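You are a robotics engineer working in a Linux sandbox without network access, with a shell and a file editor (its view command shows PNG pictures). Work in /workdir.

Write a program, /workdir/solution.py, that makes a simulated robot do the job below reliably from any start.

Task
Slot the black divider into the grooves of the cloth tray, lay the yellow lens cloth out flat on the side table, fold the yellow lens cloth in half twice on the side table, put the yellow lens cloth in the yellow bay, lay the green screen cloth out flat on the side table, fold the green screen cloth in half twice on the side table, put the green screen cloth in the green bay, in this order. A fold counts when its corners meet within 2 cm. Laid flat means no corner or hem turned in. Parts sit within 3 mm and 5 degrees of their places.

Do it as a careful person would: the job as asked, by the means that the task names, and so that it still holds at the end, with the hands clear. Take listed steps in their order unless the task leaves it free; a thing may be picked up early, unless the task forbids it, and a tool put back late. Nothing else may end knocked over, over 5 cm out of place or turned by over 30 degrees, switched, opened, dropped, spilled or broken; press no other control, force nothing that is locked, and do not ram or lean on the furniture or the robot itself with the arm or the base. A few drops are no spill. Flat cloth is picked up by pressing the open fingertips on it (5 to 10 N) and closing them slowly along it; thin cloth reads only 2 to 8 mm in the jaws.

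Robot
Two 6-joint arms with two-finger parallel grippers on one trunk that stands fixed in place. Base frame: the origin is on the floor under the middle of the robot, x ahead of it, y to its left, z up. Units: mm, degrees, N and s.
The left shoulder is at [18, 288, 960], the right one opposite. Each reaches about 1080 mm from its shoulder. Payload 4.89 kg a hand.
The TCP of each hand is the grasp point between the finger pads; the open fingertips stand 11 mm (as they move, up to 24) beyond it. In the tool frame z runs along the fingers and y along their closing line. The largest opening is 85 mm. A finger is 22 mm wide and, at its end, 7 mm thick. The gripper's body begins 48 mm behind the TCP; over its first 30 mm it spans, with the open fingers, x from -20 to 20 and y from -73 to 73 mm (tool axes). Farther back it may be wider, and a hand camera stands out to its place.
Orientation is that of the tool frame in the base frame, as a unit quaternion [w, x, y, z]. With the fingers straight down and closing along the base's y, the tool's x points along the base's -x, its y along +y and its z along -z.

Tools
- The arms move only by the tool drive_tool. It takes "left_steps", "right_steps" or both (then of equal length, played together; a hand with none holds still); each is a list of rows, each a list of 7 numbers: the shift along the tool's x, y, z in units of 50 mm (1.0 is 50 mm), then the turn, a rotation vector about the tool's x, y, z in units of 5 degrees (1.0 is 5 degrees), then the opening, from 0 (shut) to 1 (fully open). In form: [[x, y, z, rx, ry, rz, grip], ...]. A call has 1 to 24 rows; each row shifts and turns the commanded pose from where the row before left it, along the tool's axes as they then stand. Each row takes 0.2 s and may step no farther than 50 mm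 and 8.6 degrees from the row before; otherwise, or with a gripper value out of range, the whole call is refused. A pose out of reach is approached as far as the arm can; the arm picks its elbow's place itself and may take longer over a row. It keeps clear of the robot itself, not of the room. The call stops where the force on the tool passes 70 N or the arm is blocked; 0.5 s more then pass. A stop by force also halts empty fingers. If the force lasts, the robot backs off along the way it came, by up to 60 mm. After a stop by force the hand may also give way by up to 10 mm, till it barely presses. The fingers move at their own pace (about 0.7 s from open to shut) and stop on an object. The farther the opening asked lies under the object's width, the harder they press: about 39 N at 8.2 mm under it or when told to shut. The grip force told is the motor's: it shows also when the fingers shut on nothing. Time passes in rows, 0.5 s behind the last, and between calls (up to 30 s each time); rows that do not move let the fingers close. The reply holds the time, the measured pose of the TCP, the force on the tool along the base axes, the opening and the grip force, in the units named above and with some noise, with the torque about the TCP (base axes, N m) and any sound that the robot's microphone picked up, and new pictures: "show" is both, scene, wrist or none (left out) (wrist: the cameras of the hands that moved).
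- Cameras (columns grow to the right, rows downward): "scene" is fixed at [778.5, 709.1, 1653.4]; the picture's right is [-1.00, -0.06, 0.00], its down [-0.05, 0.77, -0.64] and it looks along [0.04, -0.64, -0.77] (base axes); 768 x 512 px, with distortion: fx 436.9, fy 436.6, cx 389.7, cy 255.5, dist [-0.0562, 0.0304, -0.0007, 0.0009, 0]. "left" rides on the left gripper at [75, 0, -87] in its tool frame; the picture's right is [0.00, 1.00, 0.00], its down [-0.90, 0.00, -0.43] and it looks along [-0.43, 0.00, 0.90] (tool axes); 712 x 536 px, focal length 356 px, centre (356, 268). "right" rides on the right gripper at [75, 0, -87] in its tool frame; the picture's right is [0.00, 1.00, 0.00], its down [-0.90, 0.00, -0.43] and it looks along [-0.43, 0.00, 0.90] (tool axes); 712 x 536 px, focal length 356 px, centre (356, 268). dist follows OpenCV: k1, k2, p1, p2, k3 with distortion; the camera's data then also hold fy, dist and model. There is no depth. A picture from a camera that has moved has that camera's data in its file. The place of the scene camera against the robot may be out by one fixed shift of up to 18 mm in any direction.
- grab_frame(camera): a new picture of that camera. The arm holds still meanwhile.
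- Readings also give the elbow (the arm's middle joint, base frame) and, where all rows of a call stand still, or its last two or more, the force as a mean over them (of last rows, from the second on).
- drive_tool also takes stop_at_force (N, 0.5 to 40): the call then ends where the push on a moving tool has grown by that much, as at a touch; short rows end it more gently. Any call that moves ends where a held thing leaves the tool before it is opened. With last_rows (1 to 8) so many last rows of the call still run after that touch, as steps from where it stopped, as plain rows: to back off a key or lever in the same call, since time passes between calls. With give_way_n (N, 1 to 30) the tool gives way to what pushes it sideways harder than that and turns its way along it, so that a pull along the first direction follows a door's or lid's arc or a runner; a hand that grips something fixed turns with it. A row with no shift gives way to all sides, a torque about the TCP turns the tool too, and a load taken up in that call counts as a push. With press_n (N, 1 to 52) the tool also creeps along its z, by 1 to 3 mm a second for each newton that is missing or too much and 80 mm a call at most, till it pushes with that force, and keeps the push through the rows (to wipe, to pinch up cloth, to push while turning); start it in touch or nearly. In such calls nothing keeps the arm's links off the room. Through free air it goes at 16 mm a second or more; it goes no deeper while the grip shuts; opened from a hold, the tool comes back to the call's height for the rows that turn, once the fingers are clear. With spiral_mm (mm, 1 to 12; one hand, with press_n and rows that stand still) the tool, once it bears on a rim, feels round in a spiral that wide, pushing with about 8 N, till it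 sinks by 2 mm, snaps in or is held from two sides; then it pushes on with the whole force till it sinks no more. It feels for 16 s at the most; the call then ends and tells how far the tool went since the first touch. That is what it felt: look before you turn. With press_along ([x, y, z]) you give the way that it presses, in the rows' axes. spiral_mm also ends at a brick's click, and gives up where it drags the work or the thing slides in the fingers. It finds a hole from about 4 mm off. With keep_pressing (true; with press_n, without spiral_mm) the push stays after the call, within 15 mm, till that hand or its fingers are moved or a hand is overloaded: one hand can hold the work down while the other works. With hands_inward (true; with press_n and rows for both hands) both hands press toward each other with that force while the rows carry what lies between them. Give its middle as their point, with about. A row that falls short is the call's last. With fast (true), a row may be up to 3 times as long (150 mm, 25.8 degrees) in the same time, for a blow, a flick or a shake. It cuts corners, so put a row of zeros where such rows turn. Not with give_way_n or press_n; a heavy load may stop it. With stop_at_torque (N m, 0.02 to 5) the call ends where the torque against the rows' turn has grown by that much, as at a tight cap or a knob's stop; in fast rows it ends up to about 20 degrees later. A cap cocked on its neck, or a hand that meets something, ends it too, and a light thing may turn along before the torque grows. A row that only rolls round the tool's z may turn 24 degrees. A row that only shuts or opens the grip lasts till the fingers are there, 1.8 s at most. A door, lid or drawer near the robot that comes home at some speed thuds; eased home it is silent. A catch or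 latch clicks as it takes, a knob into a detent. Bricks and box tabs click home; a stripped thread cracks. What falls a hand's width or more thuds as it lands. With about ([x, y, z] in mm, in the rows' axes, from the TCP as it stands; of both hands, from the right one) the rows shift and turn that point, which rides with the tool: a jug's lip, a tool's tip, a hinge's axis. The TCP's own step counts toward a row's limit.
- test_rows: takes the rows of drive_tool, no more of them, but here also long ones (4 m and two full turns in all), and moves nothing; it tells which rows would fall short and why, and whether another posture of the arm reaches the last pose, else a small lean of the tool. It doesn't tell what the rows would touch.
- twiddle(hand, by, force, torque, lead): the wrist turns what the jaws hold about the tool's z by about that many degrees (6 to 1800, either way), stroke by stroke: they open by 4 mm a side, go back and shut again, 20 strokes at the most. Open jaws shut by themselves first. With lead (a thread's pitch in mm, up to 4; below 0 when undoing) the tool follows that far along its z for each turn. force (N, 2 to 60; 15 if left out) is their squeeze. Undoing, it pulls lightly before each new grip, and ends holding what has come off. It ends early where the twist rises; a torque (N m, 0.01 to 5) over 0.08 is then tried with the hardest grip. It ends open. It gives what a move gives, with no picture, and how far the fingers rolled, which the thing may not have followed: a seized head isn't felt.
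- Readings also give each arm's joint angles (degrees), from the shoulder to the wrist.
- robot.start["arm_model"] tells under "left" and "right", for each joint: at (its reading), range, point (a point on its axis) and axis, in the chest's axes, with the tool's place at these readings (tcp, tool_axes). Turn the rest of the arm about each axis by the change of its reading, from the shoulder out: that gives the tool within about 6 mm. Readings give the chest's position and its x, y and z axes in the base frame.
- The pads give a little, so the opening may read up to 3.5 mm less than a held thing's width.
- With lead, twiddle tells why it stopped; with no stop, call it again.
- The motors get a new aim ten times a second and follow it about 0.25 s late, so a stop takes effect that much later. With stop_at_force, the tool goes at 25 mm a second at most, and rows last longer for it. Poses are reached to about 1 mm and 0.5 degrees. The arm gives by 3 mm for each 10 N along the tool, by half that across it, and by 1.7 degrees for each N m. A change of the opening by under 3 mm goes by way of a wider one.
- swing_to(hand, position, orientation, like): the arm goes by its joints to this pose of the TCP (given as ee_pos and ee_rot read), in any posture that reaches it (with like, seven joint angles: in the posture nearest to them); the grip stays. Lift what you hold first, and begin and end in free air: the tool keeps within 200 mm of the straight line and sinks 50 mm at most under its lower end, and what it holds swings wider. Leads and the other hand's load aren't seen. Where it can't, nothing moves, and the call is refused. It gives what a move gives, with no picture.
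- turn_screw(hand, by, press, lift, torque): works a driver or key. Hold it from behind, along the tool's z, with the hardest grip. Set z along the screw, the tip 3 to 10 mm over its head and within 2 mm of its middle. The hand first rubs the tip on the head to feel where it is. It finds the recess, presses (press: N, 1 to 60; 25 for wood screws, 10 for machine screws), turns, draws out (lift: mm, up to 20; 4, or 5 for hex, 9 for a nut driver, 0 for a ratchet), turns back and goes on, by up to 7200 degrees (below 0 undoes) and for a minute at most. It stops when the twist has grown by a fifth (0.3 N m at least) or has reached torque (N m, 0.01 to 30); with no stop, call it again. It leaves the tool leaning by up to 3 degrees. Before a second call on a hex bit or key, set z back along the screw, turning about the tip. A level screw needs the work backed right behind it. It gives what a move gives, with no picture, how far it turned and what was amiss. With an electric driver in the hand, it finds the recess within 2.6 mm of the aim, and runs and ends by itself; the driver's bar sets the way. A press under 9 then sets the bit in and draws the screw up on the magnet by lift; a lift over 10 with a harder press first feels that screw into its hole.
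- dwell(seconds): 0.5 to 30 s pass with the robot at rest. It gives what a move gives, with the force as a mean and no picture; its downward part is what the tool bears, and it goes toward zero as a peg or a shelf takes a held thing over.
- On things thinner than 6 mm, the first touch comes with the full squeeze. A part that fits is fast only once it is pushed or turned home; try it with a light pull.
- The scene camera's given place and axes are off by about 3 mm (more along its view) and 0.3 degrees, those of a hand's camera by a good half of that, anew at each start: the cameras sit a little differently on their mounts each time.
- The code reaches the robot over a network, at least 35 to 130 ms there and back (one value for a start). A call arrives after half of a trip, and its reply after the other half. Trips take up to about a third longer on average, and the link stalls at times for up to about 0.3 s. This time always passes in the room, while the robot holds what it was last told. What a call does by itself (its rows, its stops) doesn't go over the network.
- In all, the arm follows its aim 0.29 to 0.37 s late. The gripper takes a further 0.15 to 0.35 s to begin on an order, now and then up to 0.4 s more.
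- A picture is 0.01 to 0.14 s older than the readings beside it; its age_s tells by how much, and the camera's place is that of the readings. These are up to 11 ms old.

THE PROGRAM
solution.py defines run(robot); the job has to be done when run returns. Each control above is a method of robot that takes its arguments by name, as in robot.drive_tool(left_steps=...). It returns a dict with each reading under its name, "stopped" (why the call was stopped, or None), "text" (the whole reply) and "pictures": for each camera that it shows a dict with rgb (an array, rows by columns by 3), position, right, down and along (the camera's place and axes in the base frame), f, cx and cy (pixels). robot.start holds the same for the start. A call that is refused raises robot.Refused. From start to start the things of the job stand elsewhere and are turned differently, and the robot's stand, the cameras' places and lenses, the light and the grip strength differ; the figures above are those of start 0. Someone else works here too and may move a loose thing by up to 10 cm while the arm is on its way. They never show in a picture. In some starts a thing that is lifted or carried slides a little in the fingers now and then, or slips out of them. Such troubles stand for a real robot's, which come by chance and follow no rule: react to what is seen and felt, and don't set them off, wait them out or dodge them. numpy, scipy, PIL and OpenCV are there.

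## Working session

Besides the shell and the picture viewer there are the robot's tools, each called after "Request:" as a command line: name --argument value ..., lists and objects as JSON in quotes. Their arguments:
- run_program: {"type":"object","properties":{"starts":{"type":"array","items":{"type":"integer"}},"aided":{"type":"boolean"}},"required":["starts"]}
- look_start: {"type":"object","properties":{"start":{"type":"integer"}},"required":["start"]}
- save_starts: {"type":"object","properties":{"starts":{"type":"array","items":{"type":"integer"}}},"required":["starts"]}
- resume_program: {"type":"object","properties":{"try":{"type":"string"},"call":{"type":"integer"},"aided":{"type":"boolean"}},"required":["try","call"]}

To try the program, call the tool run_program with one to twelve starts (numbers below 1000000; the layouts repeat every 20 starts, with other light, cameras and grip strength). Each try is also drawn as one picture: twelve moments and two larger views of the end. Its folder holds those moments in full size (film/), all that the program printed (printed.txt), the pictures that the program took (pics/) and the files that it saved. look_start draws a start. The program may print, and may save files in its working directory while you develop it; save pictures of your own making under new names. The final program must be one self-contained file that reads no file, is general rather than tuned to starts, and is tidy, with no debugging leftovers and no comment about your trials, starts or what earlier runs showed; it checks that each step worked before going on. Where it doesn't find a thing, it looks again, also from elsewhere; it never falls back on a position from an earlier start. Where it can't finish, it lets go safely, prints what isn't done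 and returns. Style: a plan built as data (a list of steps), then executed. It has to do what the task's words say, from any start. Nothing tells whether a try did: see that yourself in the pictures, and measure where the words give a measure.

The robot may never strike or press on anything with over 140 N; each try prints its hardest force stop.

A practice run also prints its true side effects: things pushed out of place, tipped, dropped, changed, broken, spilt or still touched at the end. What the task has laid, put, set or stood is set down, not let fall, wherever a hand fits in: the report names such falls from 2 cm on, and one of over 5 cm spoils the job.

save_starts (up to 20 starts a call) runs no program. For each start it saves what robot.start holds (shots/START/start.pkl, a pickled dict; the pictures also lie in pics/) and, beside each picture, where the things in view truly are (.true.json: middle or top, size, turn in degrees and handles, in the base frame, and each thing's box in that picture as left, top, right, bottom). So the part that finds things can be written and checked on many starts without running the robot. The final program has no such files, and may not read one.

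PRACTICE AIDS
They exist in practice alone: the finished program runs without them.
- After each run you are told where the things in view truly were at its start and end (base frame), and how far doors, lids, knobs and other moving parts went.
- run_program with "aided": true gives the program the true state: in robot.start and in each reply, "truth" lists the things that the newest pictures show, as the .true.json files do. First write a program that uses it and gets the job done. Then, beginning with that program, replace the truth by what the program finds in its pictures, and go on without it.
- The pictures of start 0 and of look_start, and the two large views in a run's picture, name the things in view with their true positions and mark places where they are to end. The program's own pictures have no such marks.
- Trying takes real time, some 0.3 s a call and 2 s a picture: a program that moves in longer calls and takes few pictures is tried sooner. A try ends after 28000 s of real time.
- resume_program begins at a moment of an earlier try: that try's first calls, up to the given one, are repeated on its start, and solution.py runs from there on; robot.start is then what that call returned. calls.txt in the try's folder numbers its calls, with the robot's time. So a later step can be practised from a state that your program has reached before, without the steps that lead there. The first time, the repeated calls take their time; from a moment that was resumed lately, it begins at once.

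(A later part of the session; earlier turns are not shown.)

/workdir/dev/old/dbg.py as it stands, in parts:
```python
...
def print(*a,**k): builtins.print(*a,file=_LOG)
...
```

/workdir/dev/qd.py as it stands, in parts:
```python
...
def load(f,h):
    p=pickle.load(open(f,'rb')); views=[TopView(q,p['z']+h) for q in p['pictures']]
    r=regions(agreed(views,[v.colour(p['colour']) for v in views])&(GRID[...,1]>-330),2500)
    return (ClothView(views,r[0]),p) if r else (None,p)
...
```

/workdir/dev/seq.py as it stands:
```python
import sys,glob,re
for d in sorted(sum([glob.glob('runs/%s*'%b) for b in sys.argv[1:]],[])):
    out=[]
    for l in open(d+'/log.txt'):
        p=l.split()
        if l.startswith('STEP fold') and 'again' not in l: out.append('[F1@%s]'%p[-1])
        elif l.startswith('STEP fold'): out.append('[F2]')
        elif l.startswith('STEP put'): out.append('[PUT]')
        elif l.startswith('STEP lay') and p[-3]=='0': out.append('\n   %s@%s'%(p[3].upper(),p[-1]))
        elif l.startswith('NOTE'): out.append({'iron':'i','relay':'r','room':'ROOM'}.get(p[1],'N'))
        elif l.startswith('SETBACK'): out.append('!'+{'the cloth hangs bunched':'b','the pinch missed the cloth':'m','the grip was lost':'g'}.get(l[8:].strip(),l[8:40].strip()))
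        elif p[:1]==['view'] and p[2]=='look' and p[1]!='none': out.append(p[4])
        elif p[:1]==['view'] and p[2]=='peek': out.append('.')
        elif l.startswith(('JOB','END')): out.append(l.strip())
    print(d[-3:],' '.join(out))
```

Request:
run_program --starts '[844,845,846,847,848,849,850,851,852,853,854,855]'

```text
start 844: the program ran to its end; ended at 1540 s after 600 calls; force stops 0; side effects: none; picture: runs/029_start844/film.png
truly, at the start (base frame, mm): black divider middle [689.0, -163.0, 767.0], turned -108.0 degrees; yellow lens cloth middle [875.0, 17.0, 759.0]; side table top [860.0, -35.0, 740.0], turned 0.0 degrees; yellow bay top [734.0, -455.0, 744.0], turned -90.0 degrees; green screen cloth middle [827.0, -300.0, 757.0]; green bay top [905.0, -455.0, 744.0], turned -90.0 degrees; divider stand middle [689.0, -161.0, 747.0], turned -108.0 degrees; cloth tray middle [820.0, -455.0, 760.0], turned -90.0 degrees
truly, at the end (base frame, mm): black divider middle [820.0, -459.0, 767.0], turned -90.0 degrees; yellow lens cloth middle [735.0, -468.0, 751.0]; side table top [860.0, -35.0, 740.0], turned 0.0 degrees; yellow bay top [734.0, -458.0, 744.0], turned -90.0 degrees; green screen cloth middle [814.0, -56.0, 745.0]; green bay top [905.0, -458.0, 744.0], turned -90.0 degrees; cloth tray middle [820.0, -458.0, 760.0], turned -90.0 degrees; microfibre cloth middle [861.0, 271.0, 743.0]; divider stand middle [694.0, -162.0, 747.0], turned -109.0 degrees
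Not done: lay the green cloth out flat; fold the green cloth in half; fold the green cloth in half again; put the green cloth in the green bay

start 845: the program ran to its end; ended at 1491 s after 579 calls; force stops 0; side effects: none; picture: runs/029_start845/film.png
truly, at the start (base frame, mm): black divider middle [731.0, -179.0, 767.0], turned -122.0 degrees; yellow lens cloth middle [875.0, 17.0, 759.0]; side table top [860.0, -35.0, 740.0], turned 0.0 degrees; yellow bay top [734.0, -455.0, 744.0], turned -90.0 degrees; green screen cloth middle [827.0, -300.0, 757.0]; green bay top [905.0, -455.0, 744.0], turned -90.0 degrees; cloth tray middle [820.0, -455.0, 760.0], turned -90.0 degrees; divider stand middle [732.0, -178.0, 747.0], turned -122.0 degrees; microfibre cloth middle [861.0, 271.0, 743.0]
truly, at the end (base frame, mm): black divider middle [819.0, -456.0, 767.0], turned -90.0 degrees; yellow lens cloth middle [836.0, -127.0, 748.0]; side table top [860.0, -35.0, 740.0], turned 0.0 degrees; yellow bay top [734.0, -455.0, 744.0], turned -90.0 degrees; green screen cloth middle [854.0, -314.0, 753.0]; green bay top [905.0, -455.0, 744.0], turned -90.0 degrees; cloth tray middle [819.0, -455.0, 760.0], turned -90.0 degrees; divider stand middle [726.0, -181.0, 747.0], turned -122.0 degrees; microfibre cloth middle [861.0, 271.0, 743.0]
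Not done: lay the yellow cloth out flat; fold the yellow cloth in half; fold the yellow cloth in half again; put the yellow cloth in the yellow bay; lay the green cloth out flat; fold the green cloth in half; fold the green cloth in half again; put the green cloth in the green bay

start 846: the program ran to its end; ended at 1533 s after 619 calls; force stops 0; side effects: none; picture: runs/029_start846/film.png
truly, at the start (base frame, mm): black divider middle [679.0, -207.0, 767.0], turned -89.0 degrees; yellow lens cloth middle [875.0, 17.0, 759.0]; side table top [860.0, -35.0, 740.0], turned 0.0 degrees; yellow bay top [734.0, -455.0, 744.0], turned -90.0 degrees; green screen cloth middle [827.0, -300.0, 757.0]; green bay top [905.0, -455.0, 744.0], turned -90.0 degrees; divider stand middle [679.0, -205.0, 747.0], turned -89.0 degrees; cloth tray middle [820.0, -455.0, 760.0], turned -90.0 degrees; microfibre cloth middle [861.0, 271.0, 743.0]
truly, at the end (base frame, mm): black divider middle [820.0, -459.0, 767.0], turned -90.0 degrees; yellow lens cloth middle [768.0, -157.0, 748.0]; side table top [860.0, -35.0, 740.0], turned 0.0 degrees; yellow bay top [734.0, -458.0, 744.0], turned -90.0 degrees; green screen cloth middle [847.0, -302.0, 755.0]; green bay top [905.0, -459.0, 744.0], turned -90.0 degrees; cloth tray middle [820.0, -459.0, 760.0], turned -90.0 degrees; divider stand middle [677.0, -206.0, 747.0], turned -90.0 degrees; microfibre cloth middle [861.0, 271.0, 743.0]
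Not done: fold the yellow cloth in half; fold the yellow cloth in half again; put the yellow cloth in the yellow bay; lay the green cloth out flat; fold the green cloth in half; fold the green cloth in half again; put the green cloth in the green bay

start 847: the program ran to its end; ended at 1493 s after 574 calls; force stops 0; side effects: none; picture: runs/029_start847/film.png
truly, at the start (base frame, mm): black divider middle [673.0, -267.0, 767.0], turned -85.0 degrees; yellow lens cloth middle [875.0, 17.0, 759.0]; side table top [860.0, -35.0, 740.0], turned 0.0 degrees; yellow bay top [734.0, -455.0, 744.0], turned -90.0 degrees; green screen cloth middle [827.0, -300.0, 757.0]; green bay top [905.0, -455.0, 744.0], turned -90.0 degrees; divider stand middle [673.0, -266.0, 747.0], turned -85.0 degrees; microfibre cloth middle [861.0, 271.0, 743.0]; cloth tray middle [820.0, -455.0, 760.0], turned -90.0 degrees
truly, at the end (base frame, mm): black divider middle [820.0, -457.0, 767.0], turned -90.0 degrees; yellow lens cloth middle [724.0, -460.0, 752.0]; side table top [860.0, -35.0, 740.0], turned 0.0 degrees; yellow bay top [735.0, -456.0, 744.0], turned -90.0 degrees; green screen cloth middle [910.0, -459.0, 749.0]; green bay top [906.0, -456.0, 744.0], turned -90.0 degrees; divider stand middle [672.0, -265.0, 747.0], turned -86.0 degrees; cloth tray middle [820.0, -456.0, 760.0], turned -90.0 degrees; microfibre cloth middle [861.0, 271.0, 743.0]
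All steps are done and checked.

start 848: the program ran to its end; ended at 1432 s after 574 calls; force stops 0; side effects: none; picture: runs/029_start848/film.png
truly, at the start (base frame, mm): black divider middle [708.0, -196.0, 767.0], turned -113.0 degrees; yellow lens cloth middle [875.0, 17.0, 759.0]; side table top [860.0, -35.0, 740.0], turned 0.0 degrees; yellow bay top [734.0, -455.0, 744.0], turned -90.0 degrees; green screen cloth middle [827.0, -300.0, 757.0]; green bay top [905.0, -455.0, 744.0], turned -90.0 degrees; microfibre cloth middle [861.0, 271.0, 743.0]; cloth tray middle [820.0, -455.0, 760.0], turned -90.0 degrees; divider stand middle [708.0, -195.0, 747.0], turned -113.0 degrees
truly, at the end (base frame, mm): black divider middle [819.0, -468.0, 767.0], turned -90.0 degrees; yellow lens cloth middle [727.0, -477.0, 751.0]; side table top [860.0, -35.0, 740.0], turned 0.0 degrees; yellow bay top [734.0, -467.0, 744.0], turned -90.0 degrees; green screen cloth middle [890.0, -483.0, 750.0]; green bay top [905.0, -467.0, 744.0], turned -90.0 degrees; cloth tray middle [820.0, -467.0, 760.0], turned -90.0 degrees; divider stand middle [711.0, -193.0, 747.0], turned -113.0 degrees; microfibre cloth middle [861.0, 271.0, 743.0]
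All steps are done and checked.

start 849: the program ran to its end; ended at 1752 s after 701 calls; force stops 0; side effects: none; picture: runs/029_start849/film.png
truly, at the start (base frame, mm): black divider middle [724.0, -210.0, 767.0], turned -92.0 degrees; yellow lens cloth middle [875.0, 17.0, 759.0]; side table top [860.0, -35.0, 740.0], turned 0.0 degrees; yellow bay top [734.0, -455.0, 744.0], turned -90.0 degrees; green screen cloth middle [827.0, -300.0, 757.0]; green bay top [905.0, -455.0, 744.0], turned -90.0 degrees; divider stand middle [724.0, -209.0, 747.0], turned -92.0 degrees; cloth tray middle [820.0, -455.0, 760.0], turned -90.0 degrees
truly, at the end (base frame, mm): black divider middle [821.0, -458.0, 767.0], turned -90.0 degrees; yellow lens cloth middle [797.0, -113.0, 749.0]; side table top [860.0, -35.0, 740.0], turned 0.0 degrees; yellow bay top [735.0, -458.0, 744.0], turned -90.0 degrees; green screen cloth middle [834.0, -299.0, 756.0]; green bay top [906.0, -457.0, 744.0], turned -90.0 degrees; cloth tray middle [821.0, -458.0, 760.0], turned -90.0 degrees; divider stand middle [721.0, -208.0, 747.0], turned -91.0 degrees; microfibre cloth middle [861.0, 271.0, 743.0]
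Not done: lay the yellow cloth out flat; fold the yellow cloth in half; fold the yellow cloth in half again; put the yellow cloth in the yellow bay; lay the green cloth out flat; fold the green cloth in half; fold the green cloth in half again; put the green cloth in the green bay

start 850: the program ran to its end; ended at 1588 s after 632 calls; force stops 0; side effects: none; picture: runs/029_start850/film.png
truly, at the start (base frame, mm): black divider middle [709.0, -214.0, 767.0], turned -89.0 degrees; yellow lens cloth middle [875.0, 17.0, 759.0]; side table top [860.0, -35.0, 740.0], turned 0.0 degrees; yellow bay top [734.0, -455.0, 744.0], turned -90.0 degrees; green screen cloth middle [827.0, -300.0, 757.0]; green bay top [905.0, -455.0, 744.0], turned -90.0 degrees; divider stand middle [709.0, -213.0, 747.0], turned -89.0 degrees; microfibre cloth middle [861.0, 271.0, 743.0]; cloth tray middle [820.0, -455.0, 760.0], turned -90.0 degrees
truly, at the end (base frame, mm): black divider middle [820.0, -458.0, 767.0], turned -90.0 degrees; yellow lens cloth middle [775.0, -160.0, 750.0]; side table top [860.0, -35.0, 740.0], turned 0.0 degrees; yellow bay top [734.0, -457.0, 744.0], turned -90.0 degrees; green screen cloth middle [846.0, -295.0, 754.0]; green bay top [905.0, -458.0, 744.0], turned -90.0 degrees; cloth tray middle [820.0, -457.0, 760.0], turned -90.0 degrees; divider stand middle [707.0, -214.0, 747.0], turned -89.0 degrees; microfibre cloth middle [861.0, 271.0, 743.0]
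Not done: lay the yellow cloth out flat; fold the yellow cloth in half; fold the yellow cloth in half again; put the yellow cloth in the yellow bay; lay the green cloth out flat; fold the green cloth in half; fold the green cloth in half again; put the green cloth in the green bay

start 851: the program ran to its end; ended at 1573 s after 604 calls; force stops 0; side effects: none; picture: runs/029_start851/film.png
truly, at the start (base frame, mm): black divider middle [666.0, -176.0, 767.0], turned -88.0 degrees; yellow lens cloth middle [875.0, 17.0, 759.0]; side table top [860.0, -35.0, 740.0], turned 0.0 degrees; yellow bay top [734.0, -455.0, 744.0], turned -90.0 degrees; green screen cloth middle [827.0, -300.0, 757.0]; green bay top [905.0, -455.0, 744.0], turned -90.0 degrees; divider stand middle [666.0, -174.0, 747.0], turned -88.0 degrees; cloth tray middle [820.0, -455.0, 760.0], turned -90.0 degrees
truly, at the end (base frame, mm): black divider middle [820.0, -459.0, 767.0], turned -90.0 degrees; yellow lens cloth middle [753.0, -448.0, 750.0]; side table top [860.0, -35.0, 740.0], turned 0.0 degrees; yellow bay top [735.0, -458.0, 744.0], turned -90.0 degrees; green screen cloth middle [796.0, -81.0, 745.0]; green bay top [906.0, -458.0, 744.0], turned -90.0 degrees; cloth tray middle [820.0, -458.0, 760.0], turned -90.0 degrees; divider stand middle [665.0, -174.0, 747.0], turned -88.0 degrees; microfibre cloth middle [861.0, 271.0, 743.0]
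Not done: lay the green cloth out flat; fold the green cloth in half; fold the green cloth in half again; put the green cloth in the green bay

start 852: the program ran to its end; ended at 1724 s after 695 calls; force stops 0; side effects: none; picture: runs/029_start852/film.png
truly, at the start (base frame, mm): black divider middle [698.0, -210.0, 767.0], turned -109.0 degrees; yellow lens cloth middle [875.0, 17.0, 759.0]; side table top [860.0, -35.0, 740.0], turned 0.0 degrees; yellow bay top [734.0, -455.0, 744.0], turned -90.0 degrees; green screen cloth middle [827.0, -300.0, 757.0]; green bay top [905.0, -455.0, 744.0], turned -90.0 degrees; divider stand middle [699.0, -209.0, 747.0], turned -109.0 degrees; cloth tray middle [820.0, -455.0, 760.0], turned -90.0 degrees
truly, at the end (base frame, mm): black divider middle [819.0, -459.0, 767.0], turned -90.0 degrees; yellow lens cloth middle [735.0, -468.0, 750.0]; side table top [860.0, -35.0, 740.0], turned 0.0 degrees; yellow bay top [734.0, -459.0, 744.0], turned -90.0 degrees; green screen cloth middle [810.0, -70.0, 745.0]; green bay top [905.0, -459.0, 744.0], turned -90.0 degrees; cloth tray middle [820.0, -459.0, 760.0], turned -90.0 degrees; divider stand middle [698.0, -211.0, 747.0], turned -108.0 degrees; microfibre cloth middle [861.0, 271.0, 743.0]
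Not done: lay the green cloth out flat; fold the green cloth in half; fold the green cloth in half again; put the green cloth in the green bay

start 853: the program ran to its end; ended at 1674 s after 674 calls; force stops 0; side effects: none; picture: runs/029_start853/film.png
truly, at the start (base frame, mm): black divider middle [673.0, -210.0, 767.0], turned -77.0 degrees; yellow lens cloth middle [875.0, 17.0, 759.0]; side table top [860.0, -35.0, 740.0], turned 0.0 degrees; yellow bay top [734.0, -455.0, 744.0], turned -90.0 degrees; green screen cloth middle [827.0, -300.0, 757.0]; green bay top [905.0, -455.0, 744.0], turned -90.0 degrees; cloth tray middle [820.0, -455.0, 760.0], turned -90.0 degrees; divider stand middle [672.0, -209.0, 747.0], turned -77.0 degrees
truly, at the end (base frame, mm): black divider middle [819.0, -459.0, 767.0], turned -90.0 degrees; yellow lens cloth middle [771.0, -58.0, 745.0]; side table top [860.0, -35.0, 740.0], turned 0.0 degrees; yellow bay top [734.0, -458.0, 744.0], turned -90.0 degrees; green screen cloth middle [843.0, -295.0, 754.0]; green bay top [905.0, -458.0, 744.0], turned -90.0 degrees; divider stand middle [673.0, -208.0, 747.0], turned -78.0 degrees; cloth tray middle [819.0, -458.0, 760.0], turned -90.0 degrees; microfibre cloth middle [861.0, 271.0, 743.0]
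Not done: lay the yellow cloth out flat; fold the yellow cloth in half; fold the yellow cloth in half again; put the yellow cloth in the yellow bay; lay the green cloth out flat; fold the green cloth in half; fold the green cloth in half again; put the green cloth in the green bay

start 854: the program ran to its end; ended at 1649 s after 652 calls; force stops 0; side effects: none; picture: runs/029_start854/film.png
truly, at the start (base frame, mm): black divider middle [721.0, -204.0, 767.0], turned -102.0 degrees; yellow lens cloth middle [875.0, 17.0, 759.0]; side table top [860.0, -35.0, 740.0], turned 0.0 degrees; yellow bay top [734.0, -455.0, 744.0], turned -90.0 degrees; green screen cloth middle [827.0, -300.0, 757.0]; green bay top [905.0, -455.0, 744.0], turned -90.0 degrees; cloth tray middle [820.0, -455.0, 760.0], turned -90.0 degrees; divider stand middle [722.0, -203.0, 747.0], turned -102.0 degrees
truly, at the end (base frame, mm): black divider middle [820.0, -459.0, 767.0], turned -90.0 degrees; yellow lens cloth middle [742.0, -467.0, 751.0]; side table top [860.0, -35.0, 740.0], turned 0.0 degrees; yellow bay top [734.0, -459.0, 744.0], turned -90.0 degrees; green screen cloth middle [851.0, -300.0, 754.0]; green bay top [905.0, -459.0, 744.0], turned -90.0 degrees; cloth tray middle [820.0, -459.0, 760.0], turned -90.0 degrees; divider stand middle [718.0, -201.0, 747.0], turned -102.0 degrees; microfibre cloth middle [861.0, 271.0, 743.0]
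Not done: lay the green cloth out flat; fold the green cloth in half; fold the green cloth in half again; put the green cloth in the green bay

start 855: the program ran to its end; ended at 1386 s after 561 calls; force stops 0; side effects: none; picture: runs/029_start855/film.png
truly, at the start (base frame, mm): black divider middle [736.0, -168.0, 767.0], turned -88.0 degrees; yellow lens cloth middle [875.0, 17.0, 759.0]; side table top [860.0, -35.0, 740.0], turned 0.0 degrees; yellow bay top [734.0, -455.0, 744.0], turned -90.0 degrees; green screen cloth middle [827.0, -300.0, 757.0]; green bay top [905.0, -455.0, 744.0], turned -90.0 degrees; microfibre cloth middle [861.0, 271.0, 743.0]; divider stand middle [736.0, -167.0, 747.0], turned -88.0 degrees
truly, at the end (base frame, mm): black divider middle [820.0, -458.0, 767.0], turned -90.0 degrees; yellow lens cloth middle [835.0, -55.0, 745.0]; side table top [860.0, -35.0, 740.0], turned 0.0 degrees; yellow bay top [735.0, -457.0, 744.0], turned -90.0 degrees; green screen cloth middle [849.0, -306.0, 755.0]; green bay top [906.0, -457.0, 744.0], turned -90.0 degrees; cloth tray middle [820.0, -457.0, 760.0], turned -90.0 degrees; microfibre cloth middle [861.0, 271.0, 743.0]; divider stand middle [732.0, -168.0, 747.0], turned -88.0 degrees
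Not done: lay the yellow cloth out flat; fold the yellow cloth in half; fold the yellow cloth in half again; put the yellow cloth in the yellow bay; lay the green cloth out flat; fold the green cloth in half; fold the green cloth in half again; put the green cloth in the green bay
```

```bash
cd /workdir; python dev/seq.py 029 | sed 's/!the pinch caught only one layer/!thin/g'; python dev/tiles.py 029 half /tmp/h.png; python dev/tiles.py 029 quarter /tmp/q.png
```

```text
844 
   YELLOW@101 125 . . N 170 . . . N 239 i 240 [F1@312] [F2] [PUT] . 
   GREEN@420 133 . . N 185 r !an arm fell short 185 . N 232 r 239 [F1@607] [F2] 119 . !b 126 . !b 121 . . N 162 . . N 239 i 239 [F1@884] [F2] 118 . !b 121 . . . . . N 239 [F1@1127] 169 r !m 164 . . . N 153 r !m 150 . . N 221 r 237 [F1@1413] 166 . . N 183 JOB 4 clk 1516 real 4352 END 4 clk 1540 real 4383
845 
   YELLOW@104 123 . . . N 165 . . . N 239 i 238 i 226 r 240 i 240 i 223 . . N 226 r 230 . . . . . . !no two neighbouring corners were 135 . . . . N 156 . . . N 227 r 224 . . N 237 i 234 i 230 r 231 i 230 i 229 r 235 i 232 i 229 r 235 i 236 i 235 r 237 i 235 i 235 r 237 i 233 i 232 . . . . . N 154 JOB 8 clk 1464 real 4449 END 8 clk 1491 real 4485
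846 
   YELLOW@103 124 . N 186 . . . N 232 i 232 r !g 238 i 240 r 242 i 241 [F1@362] [F2] !thin [F2] !thin [F2] !thin [F2] !thin [F2] !thin 166 . . N 199 . . N 167 . . N 238 [F1@749] [F2] !thin 171 r !g 139 . . . N 238 i 238 [F1@954] 164 r !m 160 . . . N 168 . . N 235 i 238 i 238 [F1@1218] 165 r !m 163 . . N 196 . . N 162 . . N 238 JOB 7 clk 1508 real 4301 END 7 clk 1533 real 4346
847 
   YELLOW@102 125 . . N 205 r 243 [F1@211] [F2] [PUT] . 
   GREEN@324 129 . . N 221 r 240 [F1@441] [F2] 137 . . . N 196 . . . N 183 . . N 207 . . . . . . !no two neighbouring corners were 167 . . !g 139 . . . N 237 i 238 [F1@1203] 162 r !m 161 . . N 242 i 242 [F1@1350] [F2] [PUT] . JOB 0 clk 1469 real 4028 END 0 clk 1493 real 4051
848 
   YELLOW@163 125 . . N 224 r 239 [F1@274] [F2] !thin [F2] !thin 169 . . N 197 . . N 162 . . N 170 !m 170 . . N 236 i 237 [F1@693] [F2] [PUT] . 
   GREEN@800 135 . . N 233 i 234 r 239 [F1@924] 172 . . N 239 i 239 [F1@1042] 161 r !m 157 . . N 174 . . N 234 i 235 i 235 r 241 [F1@1297] [F2] [PUT] . JOB 0 clk 1408 real 3724 END 0 clk 1432 real 3749
849 
   YELLOW@101 123 . !g 125 . N 222 r 240 [F1@224] 166 . . . N 238 i 238 i 239 [F1@380] 167 r !m 164 . . N 176 . . N . . . N 135 . N 229 r 238 i 238 i 238 r 237 i 237 i 237 r 233 i 233 i 234 r 237 i 237 i 238 r 239 i 238 i 237 [F1@934] [F2] [PUT] . 106 . . N 238 i 238 [F1@1191] [F2] 127 . . N 179 r !m 174 . . . . . . !no two neighbouring corners were 194 . . N 237 JOB 8 clk 1601 real 4417 !the divider's stand is not in vi !the divider's stand is not in vi !the divider's stand is not in vi !the divider's stand is not in vi END 8 clk 1752 real 4601
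850 
   YELLOW@101 127 . . N 241 [F1@185] 178 r !m 173 . . N 202 . . N 169 . N 219 r 223 . . N 240 i 242 [F1@558] [F2] !thin [F2] !thin 169 r !m 166 . . . . . . !no two neighbouring corners were 194 . . N 237 i 238 i 238 r 240 [F1@984] [F2] 120 . !b 125 . !b 128 . . N 200 . . N 219 . . N 165 . . N 239 i 238 i 239 [F1@1433] 167 r !m 166 . . N 241 JOB 8 clk 1563 real 4440 END 8 clk 1588 real 4477
851 
   YELLOW@103 126 !m 125 . . . N 191 r !an arm fell short 156 . . . . N 162 !m 161 . . N 179 . . . N 218 r 240 [F1@646] 168 . . N 170 . . N 177 . . N 241 i 241 i 242 r 244 i 243 [F1@978] [F2] 122 . !b 124 . . N 228 r 237 [F1@1163] 173 . . N 225 r 243 i 243 i 243 [F1@1317] [F2] [PUT] . . 
   GREEN@1438 135 . !b 125 . . N 221 JOB 4 clk 1549 real 4346 END 4 clk 1573 real 4382
852 
   YELLOW@104 126 !m 125 . . . N 212 r !an arm fell short 213 . N 241 i 241 i 241 r 241 i 241 [F1@379] [F2] !thin [F2] [PUT] . 
   GREEN@518 132 . . N 235 . . N 239 i 240 [F1@696] 173 r !m 171 . . N 231 i 231 i 231 r 239 i 240 [F1@895] [F2] !thin 167 . . . N 132 . . N 170 . N 237 i 238 i 240 r 240 i 232 i 234 r 238 i 238 i 238 r 240 [F1@1351] [F2] !thin [F2] !thin [F2] !thin [F2] !thin [F2] !thin 167 . . . . . . !no two neighbouring corners were 163 JOB 4 clk 1700 real 4642 END 4 clk 1724 real 4662
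853 
   YELLOW@100 127 . N 241 i 240 i 241 r 241 i 240 i 240 r 237 i 237 i 239 r 240 [F1@297] [F2] !thin 171 . . N 194 . . N 239 i 240 i 240 r 240 i 241 [F1@580] 149 . . N 242 i 242 [F1@697] [F2] 115 . !b 120 . . N 186 . . N 240 i 240 [F1@940] 168 r !m 166 . . . . . . !no two neighbouring corners were 199 . . . . . N 238 i 239 i 239 [F1@1373] 170 r !m 167 . . N 207 . . N 167 . . N 217 JOB 8 clk 1651 real 4512 END 8 clk 1674 real 4543
854 
   YELLOW@132 126 . N 241 i 238 [F1@196] 151 . . N 214 r 227 r 227 . . N 228 r 238 i 238 i 239 [F1@488] [F2] !thin [F2] !thin [F2] !thin 167 . . . . N 212 r 211 . . N 237 i 237 i 236 . . N 202 r 229 r 236 i 225 . !b 180 . . !b 220 . . N 195 . . N . N 195 . . N 238 i 238 i 238 r 239 i 240 i 238 r 237 i 237 i 237 r 238 i 237 i 236 [F1@1513] [F2] [PUT] . JOB 4 clk 1625 real 4429 END 4 clk 1649 real 4458
855 
   YELLOW@98 126 . . . N 170 . . N 236 r 240 [F1@313] 173 . . . N 159 !g 125 . . . N 161 . . . N 217 r 241 i 241 [F1@674] 174 . . . . . . N 162 . . . . N 188 r 240 i 242 [F1@1056] [F2] 122 . !b 122 . !b 125 !m 126 . . . . . . !no two neighbouring corners were 178 JOB 8 clk 1363 real 4468 END 8 clk 1386 real 4492
```

View /tmp/q.png

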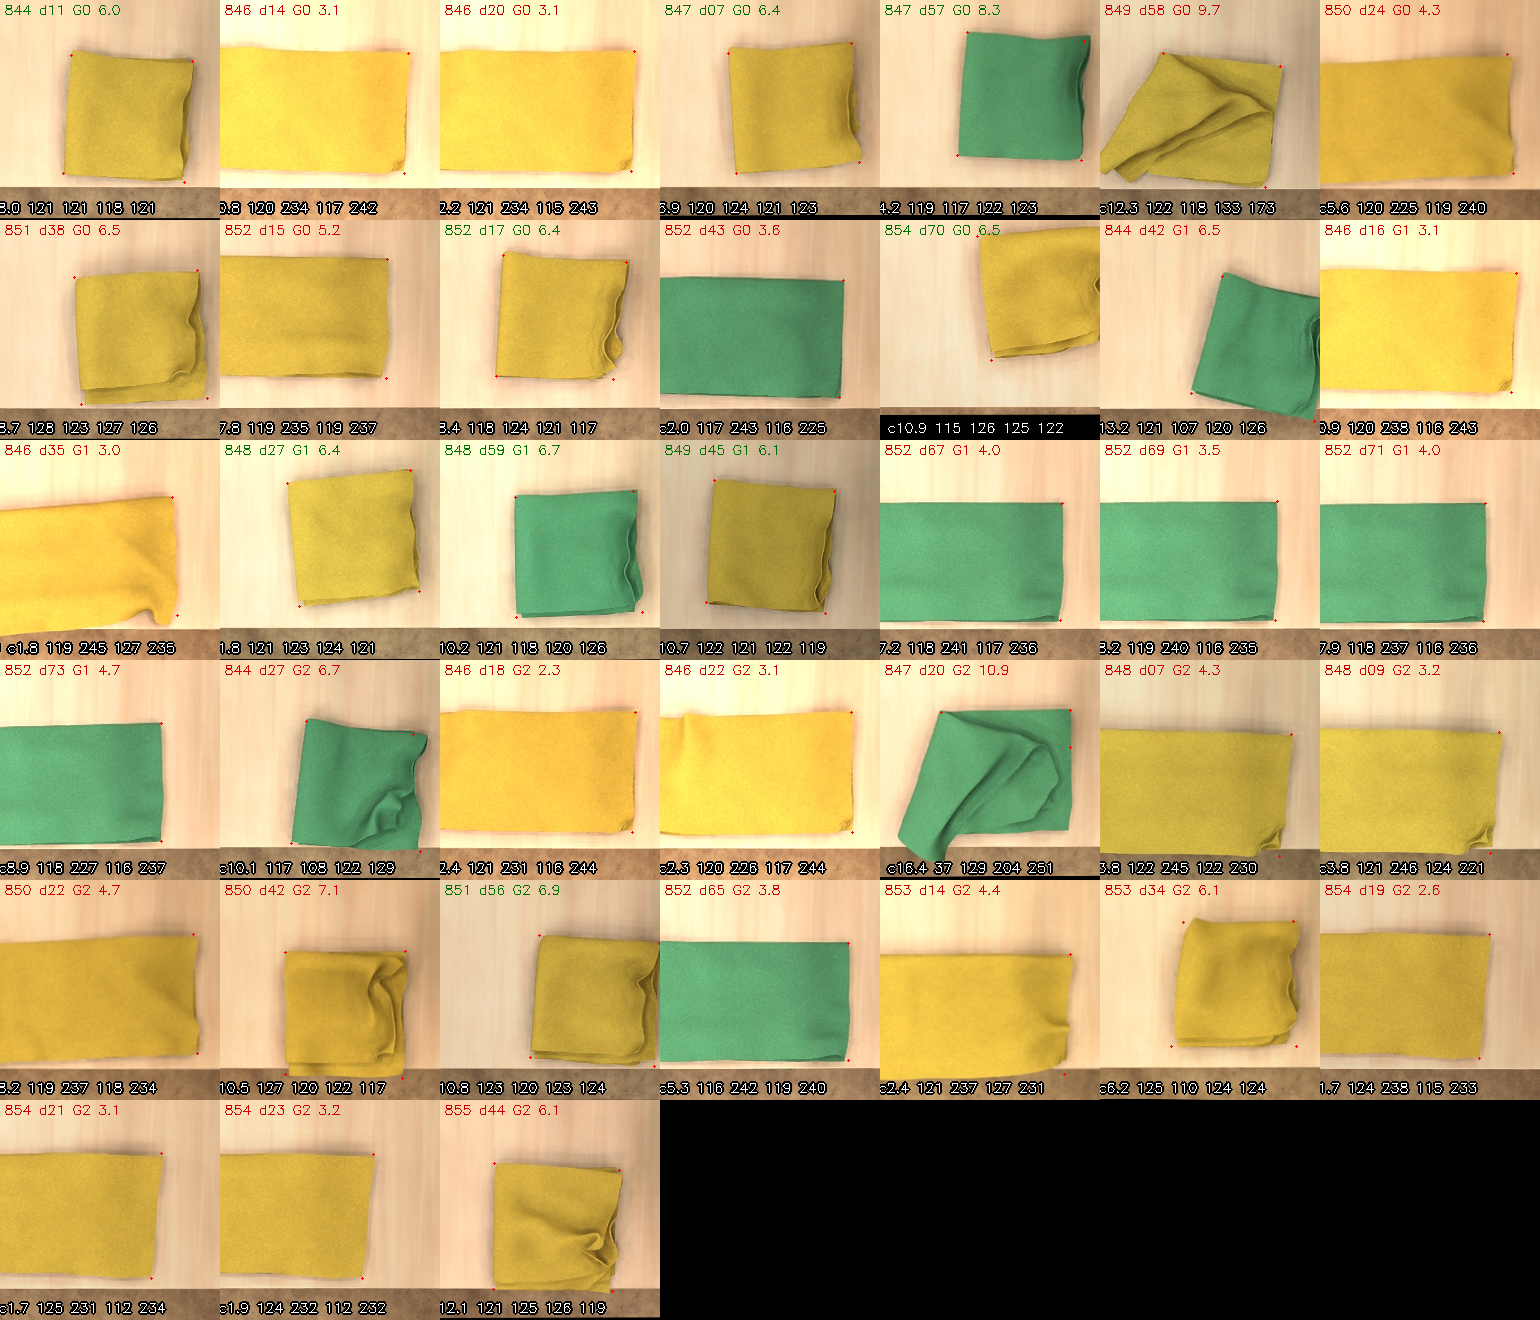

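```bash
cd /workdir; python - <<'E'
import cv2
im=cv2.imread('/tmp/h.png'); print(im.shape); cv2.imwrite('/tmp/h1.png',cv2.resize(im,None,fx=0.9,fy=0.9,interpolation=cv2.INTER_AREA))
E
python dev/f1s.py 029 | cut -c1-100
```

```text
(1980, 1550, 3)
 846 d44 T-0.1 -0.7 w190 211 [107, 246, 130, 235] dm [-60.  -9.] c10 BAD
 855 d43 T-0.4 -0.7 w186 223 [124, 248, 123, 244] dm [-64.   1.] c11 
 853 d33 T0.5 -0.6 w192 218 [122, 246, 122, 241] dm [-64.   4.] c4 
 846 d34 T0.1 -0.6 w185 216 [115, 245, 126, 236] dm [-75.  -8.] c2 
 853 d46 T0.4 -0.5 w190 215 [128, 243, 107, 241] dm [-66.  -3.] c7 BAD
 844 d41 T-0.3 -0.4 w188 214 [116, 246, 123, 237] dm [-77. -18.] c2 
 846 d13 T0.5 -0.4 w191 217 [120, 245, 121, 242] dm [-64.   0.] c1 
 848 d06 T-0.2 -0.4 w184 219 [124, 250, 125, 243] dm [-68.  -7.] c3 
 850 d05 T0.8 -0.4 w190 216 [133, 249, 131, 235] dm [-79.  -5.] c3 BAD
 852 d42 T-0.6 -0.4 w188 216 [116, 245, 121, 234] dm [-64.  -2.] c4 
 848 d26 T-0.3 -0.3 w184 212 [121, 243, 124, 242] dm [-63.  -5.] c9 
 851 d47 T0.1 -0.3 w180 207 [122, 245, 129, 240] dm [-77.   3.] c7 BAD
 844 d53 T0.6 -0.3 w189 215 [118, 241, 125, 236] dm [-63.  -6.] c4 
 846 d56 T0.8 -0.2 w185 215 [99, 243, 128, 241] dm [-76.   2.] c12 BAD
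 854 d18 T-0.8 -0.2 w191 213 [125, 245, 117, 241] dm [-61.   7.] c1 
 852 d14 T-0.8 -0.2 w188 221 [118, 244, 120, 242] dm [-60.   3.] c6 
 849 d15 T0.5 -0.2 w195 218 [120, 247, 122, 241] dm [-60.   2.] c9 
 849 d57 T0.1 -0.1 w189 216 [125, 249, 117, 241] dm [-64.   7.] c2 
 851 d22 T0.8 -0.1 w183 221 [111, 234, 125, 248] dm [-67.  -4.] c9 BAD
 847 d49 T0.4 -0.1 w184 218 [103, 234, 122, 241] dm [-64.  -4.] c12 BAD
 848 d40 T-0.3 -0.1 w182 222 [113, 245, 133, 244] dm [-75.  -2.] c3 BAD
 849 d07 T0.1 -0.1 w188 218 [117, 248, 126, 244] dm [-73.  -2.] c4 
 850 d63 T0.2 -0.1 w192 215 [120, 248, 106, 240] dm [-71.  -5.] c9 BAD
 844 d65 T-0.2 0.0 w185 217 [117, 246, 117, 239] dm [-74. -14.] c10 
 849 d44 T0.0 0.0 w186 221 [121, 247, 119, 238] dm [-60.   5.] c2 
 853 d13 T0.3 0.0 w184 217 [121, 246, 125, 236] dm [-73.   0.] c3 
 848 d46 T-0.6 0.1 w189 218 [104, 243, 105, 240] dm [-62. -13.] c10 BAD
 855 d10 T-0.3 0.1 w182 222 [121, 250, 129, 240] dm [-69.   1.] c5 BAD
 853 d64 T0.2 0.1 w185 215 [123, 244, 120, 237] dm [-69.   2.] c2 
 844 d10 T0.1 0.2 w187 217 [117, 243, 120, 240] dm [-56.  -3.] c1 
 844 d26 T-0.1 0.2 w183 220 [122, 248, 121, 239] dm [-61.  -5.] c2 
 850 d41 T-0.1 0.2 w183 219 [126, 246, 121, 238] dm [-79.  16.] c2 
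 847 d06 T0.1 0.2 w193 218 [121, 249, 121, 241] dm [-62.   0.] c7 
 851 d55 T-0.2 0.2 w192 222 [126, 248, 124, 244] dm [-69.  -6.] c1 
 852 d64 T-0.2 0.2 w189 219 [117, 247, 123, 240] dm [-62.   0.] c9 
 853 d27 T2.0 0.3 w188 218 [90, 250, 89, 245] dm [-74.  -4.] c8 BAD
 847 d19 T0.8 0.3 w182 221 [120, 247, 125, 246] dm [-62.  -1.] c8 
 854 d69 T0.6 0.3 w188 218 [123, 254, 123, 240] dm [-59.  -3.] c6 
 852 d32 T0.3 0.4 w188 217 [123, 247, 128, 239] dm [-75.   6.] c4 BAD
 847 d56 T0.0 0.4 w189 219 [118, 244, 120, 243] dm [-62.  -2.] c3 
 855 d27 T-0.1 0.6 w184 219 [119, 250, 128, 249] dm [-68.  -7.] c7 BAD
 851 d37 T0.3 0.7 w191 223 [126, 243, 118, 243] dm [-72.   1.] c3 
 848 d58 T-0.0 0.8 w187 222 [122, 242, 123, 243] dm [-58.  -5.] c2 
 850 d21 T0.2 0.9 w190 217 [121, 243, 120, 239] dm [-59.  -7.] c9 
 854 d05 T4.1 1.5 w182 219 [92, 250, 94, 243] dm [-70.  11.] c14 BAD
```

View /tmp/h1.png

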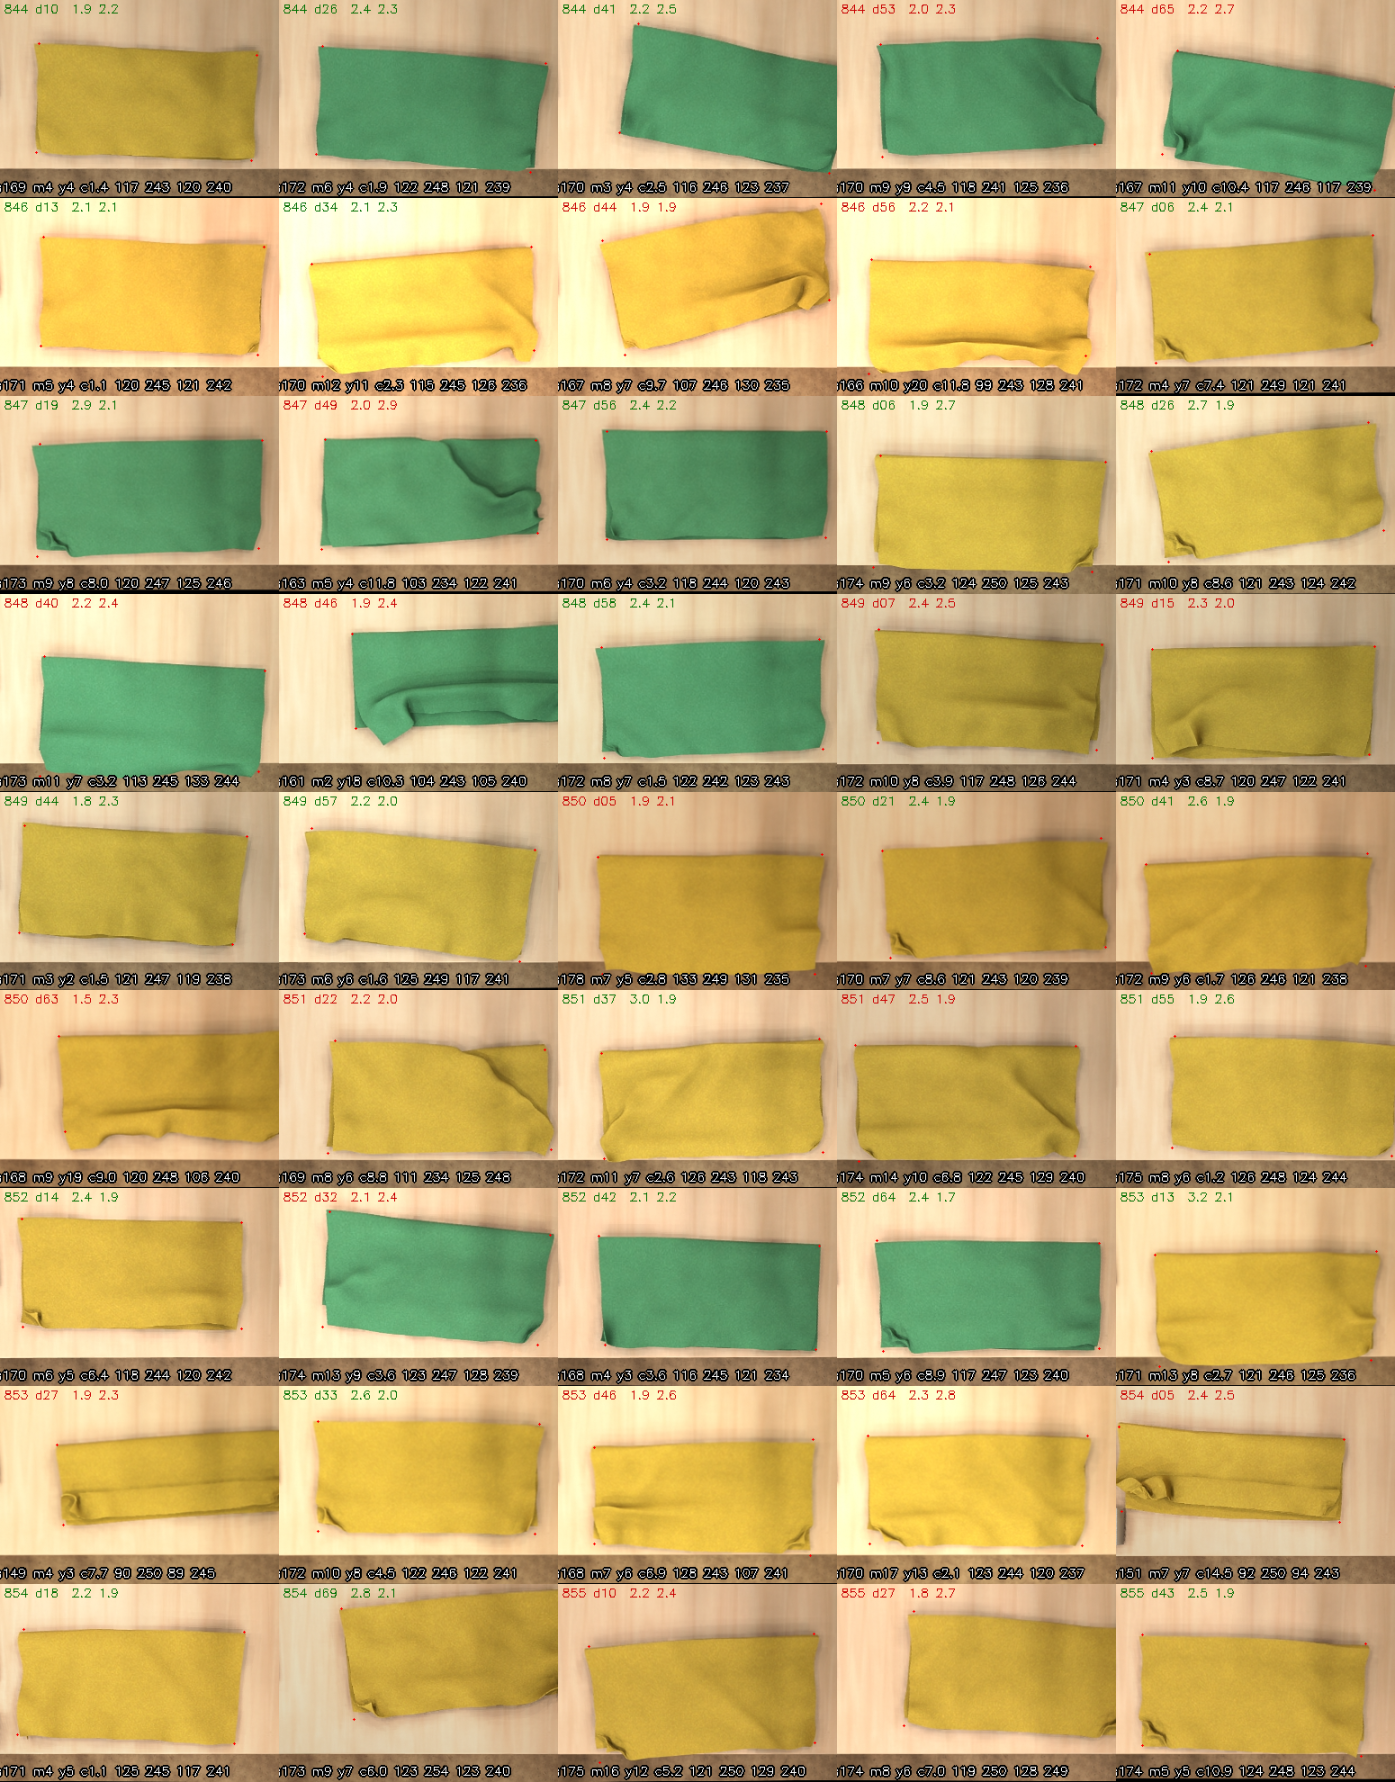

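```bash
cd /workdir; ls runs/029_start846/pics | head -8; ls runs/029_start846/pics | wc -l; cat runs/029_start846/pics/$(ls runs/029_start846/pics | grep json | tail -1); grep -h slid runs/029*/log.txt | tr -d '[]' | awk '{printf "%.0f,%.0f ", $2,$3}'; cat > dev/mid.py <<'E'
import sys,glob,json,re,cv2,numpy as np
def shots(d):
    out=[]
    for f in sorted(glob.glob(d+'/pics/*_left.json')):
        j=json.load(open(f))
        if 850<j['position'][2]<930 and j['position'][1]>20 and j['position'][0]<720 and glob.glob(f.replace('left','right')): out.append(f[:-10])
    return out
T=[]
for s,n in eval(sys.argv[2]):
    d=glob.glob('runs/%s_start%d'%(sys.argv[1],s))[0]; L=open(d+'/log.txt').read().split('\n')
    k=0
    for l in L:
        if l.startswith('PINCH fold_toward'): k+=1
        if l.startswith('  view d%02d'%n): break
    f=shots(d)[k-1]; im=np.hstack([cv2.imread(glob.glob(f+'_%s.[pj][np]g'%h)[0])[::-1,::-1][60:,100:612] for h in('left','right')]); im=cv2.resize(im,None,fx=.55,fy=.55,interpolation=cv2.INTER_AREA)
    cv2.putText(im,'%d/%d'%(s,n),(4,16),0,.5,(255,255,255),1); T.append(im)
cv2.imwrite('/tmp/m.png',np.vstack([np.hstack(T[i:i+3]) for i in range(0,len(T),3)]))
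E
python dev/mid.py 029 "[(844,10),(846,13),(847,56),(846,44),(846,56),(848,46),(847,49),(851,22),(853,27),(850,5),(848,40),(850,63)]"
```

```text
000_left.json
000_left.png
000_right.json
000_right.png
000_scene.json
000_scene.png
001_left.json
001_left.png
266
{"position": [679.0, -133.6, 1001.6], "right": [1.0, 0.0018, -0.0011], "down": [0.0021, -0.9049, 0.4257], "along": [-0.0002, -0.4257, -0.9049], "f": 355.9, "cx": 356.0, "cy": 268.0, "age_s": 0.034}0,0 4,-4 3,-6 6,-5 -9,-4 9,-5 -28,-7 -0,-5 2,-5 9,-4 -29,-5 0,0 0,0 0,0 0,0 -5,3 -5,-1 -6,-1 -4,2 -6,-6 2,2 -7,-0 -1,-0 0,0 0,0 -9,1 4,-1 -4,-3 -3,-1 -0,-0 -4,0 -2,0 -7,2 0,0 0,0 5,-3 -10,-5 -3,-2 -0,-3 2,-5 -10,-6 12,-4 -5,-7 4,-4 1,-3 0,0 0,0 2,1 -8,-3 -7,2 1,-1 -4,2 -5,2 -5,3 -5,8 0,0 0,0 0,0 0,0 -3,-5 3,-6 -2,-2 2,-1 -5,1 -3,2 -3,0 -8,-0 0,0 0,0 -1,2 -1,2 2,7 0,5 -4,8 -4,5 4,3 -13,4 0,0 0,0 -2,-1 -3,-0 1,3 -8,4 -2,-0 -10,0 -1,1 -2,1 0,0 0,0 -1,2 -3,-3 -5,2 3,-2 -4,5 2,-3 -2,4 -3,-3 -5,-0 1,-3 0,0 0,0 -4,3 6,1 -7,-2 4,-1 -5,1 3,-0 0,0 0,0 -7,0 3,3 2,0 -15,3 -4,-1 -1,4 0,0 Traceback (most recent call last):
  File "/workdir/dev/mid.py", line 15, in <module>
    f=shots(d)[k-1]; im=np.hstack([cv2.imread(glob.glob(f+'_%s.[pj][np]g'%h)[0])[::-1,::-1][60:,100:612] for h in('left','right')]); im=cv2.resize(im,None,fx=.55,fy=.55,interpolation=cv2.INTER_AREA)
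      ~~~~~~~~^^^^^
IndexError: list index out of range
```

View /tmp/m.png

```text
The path /tmp/m.png does not exist. Please provide a valid path.
```

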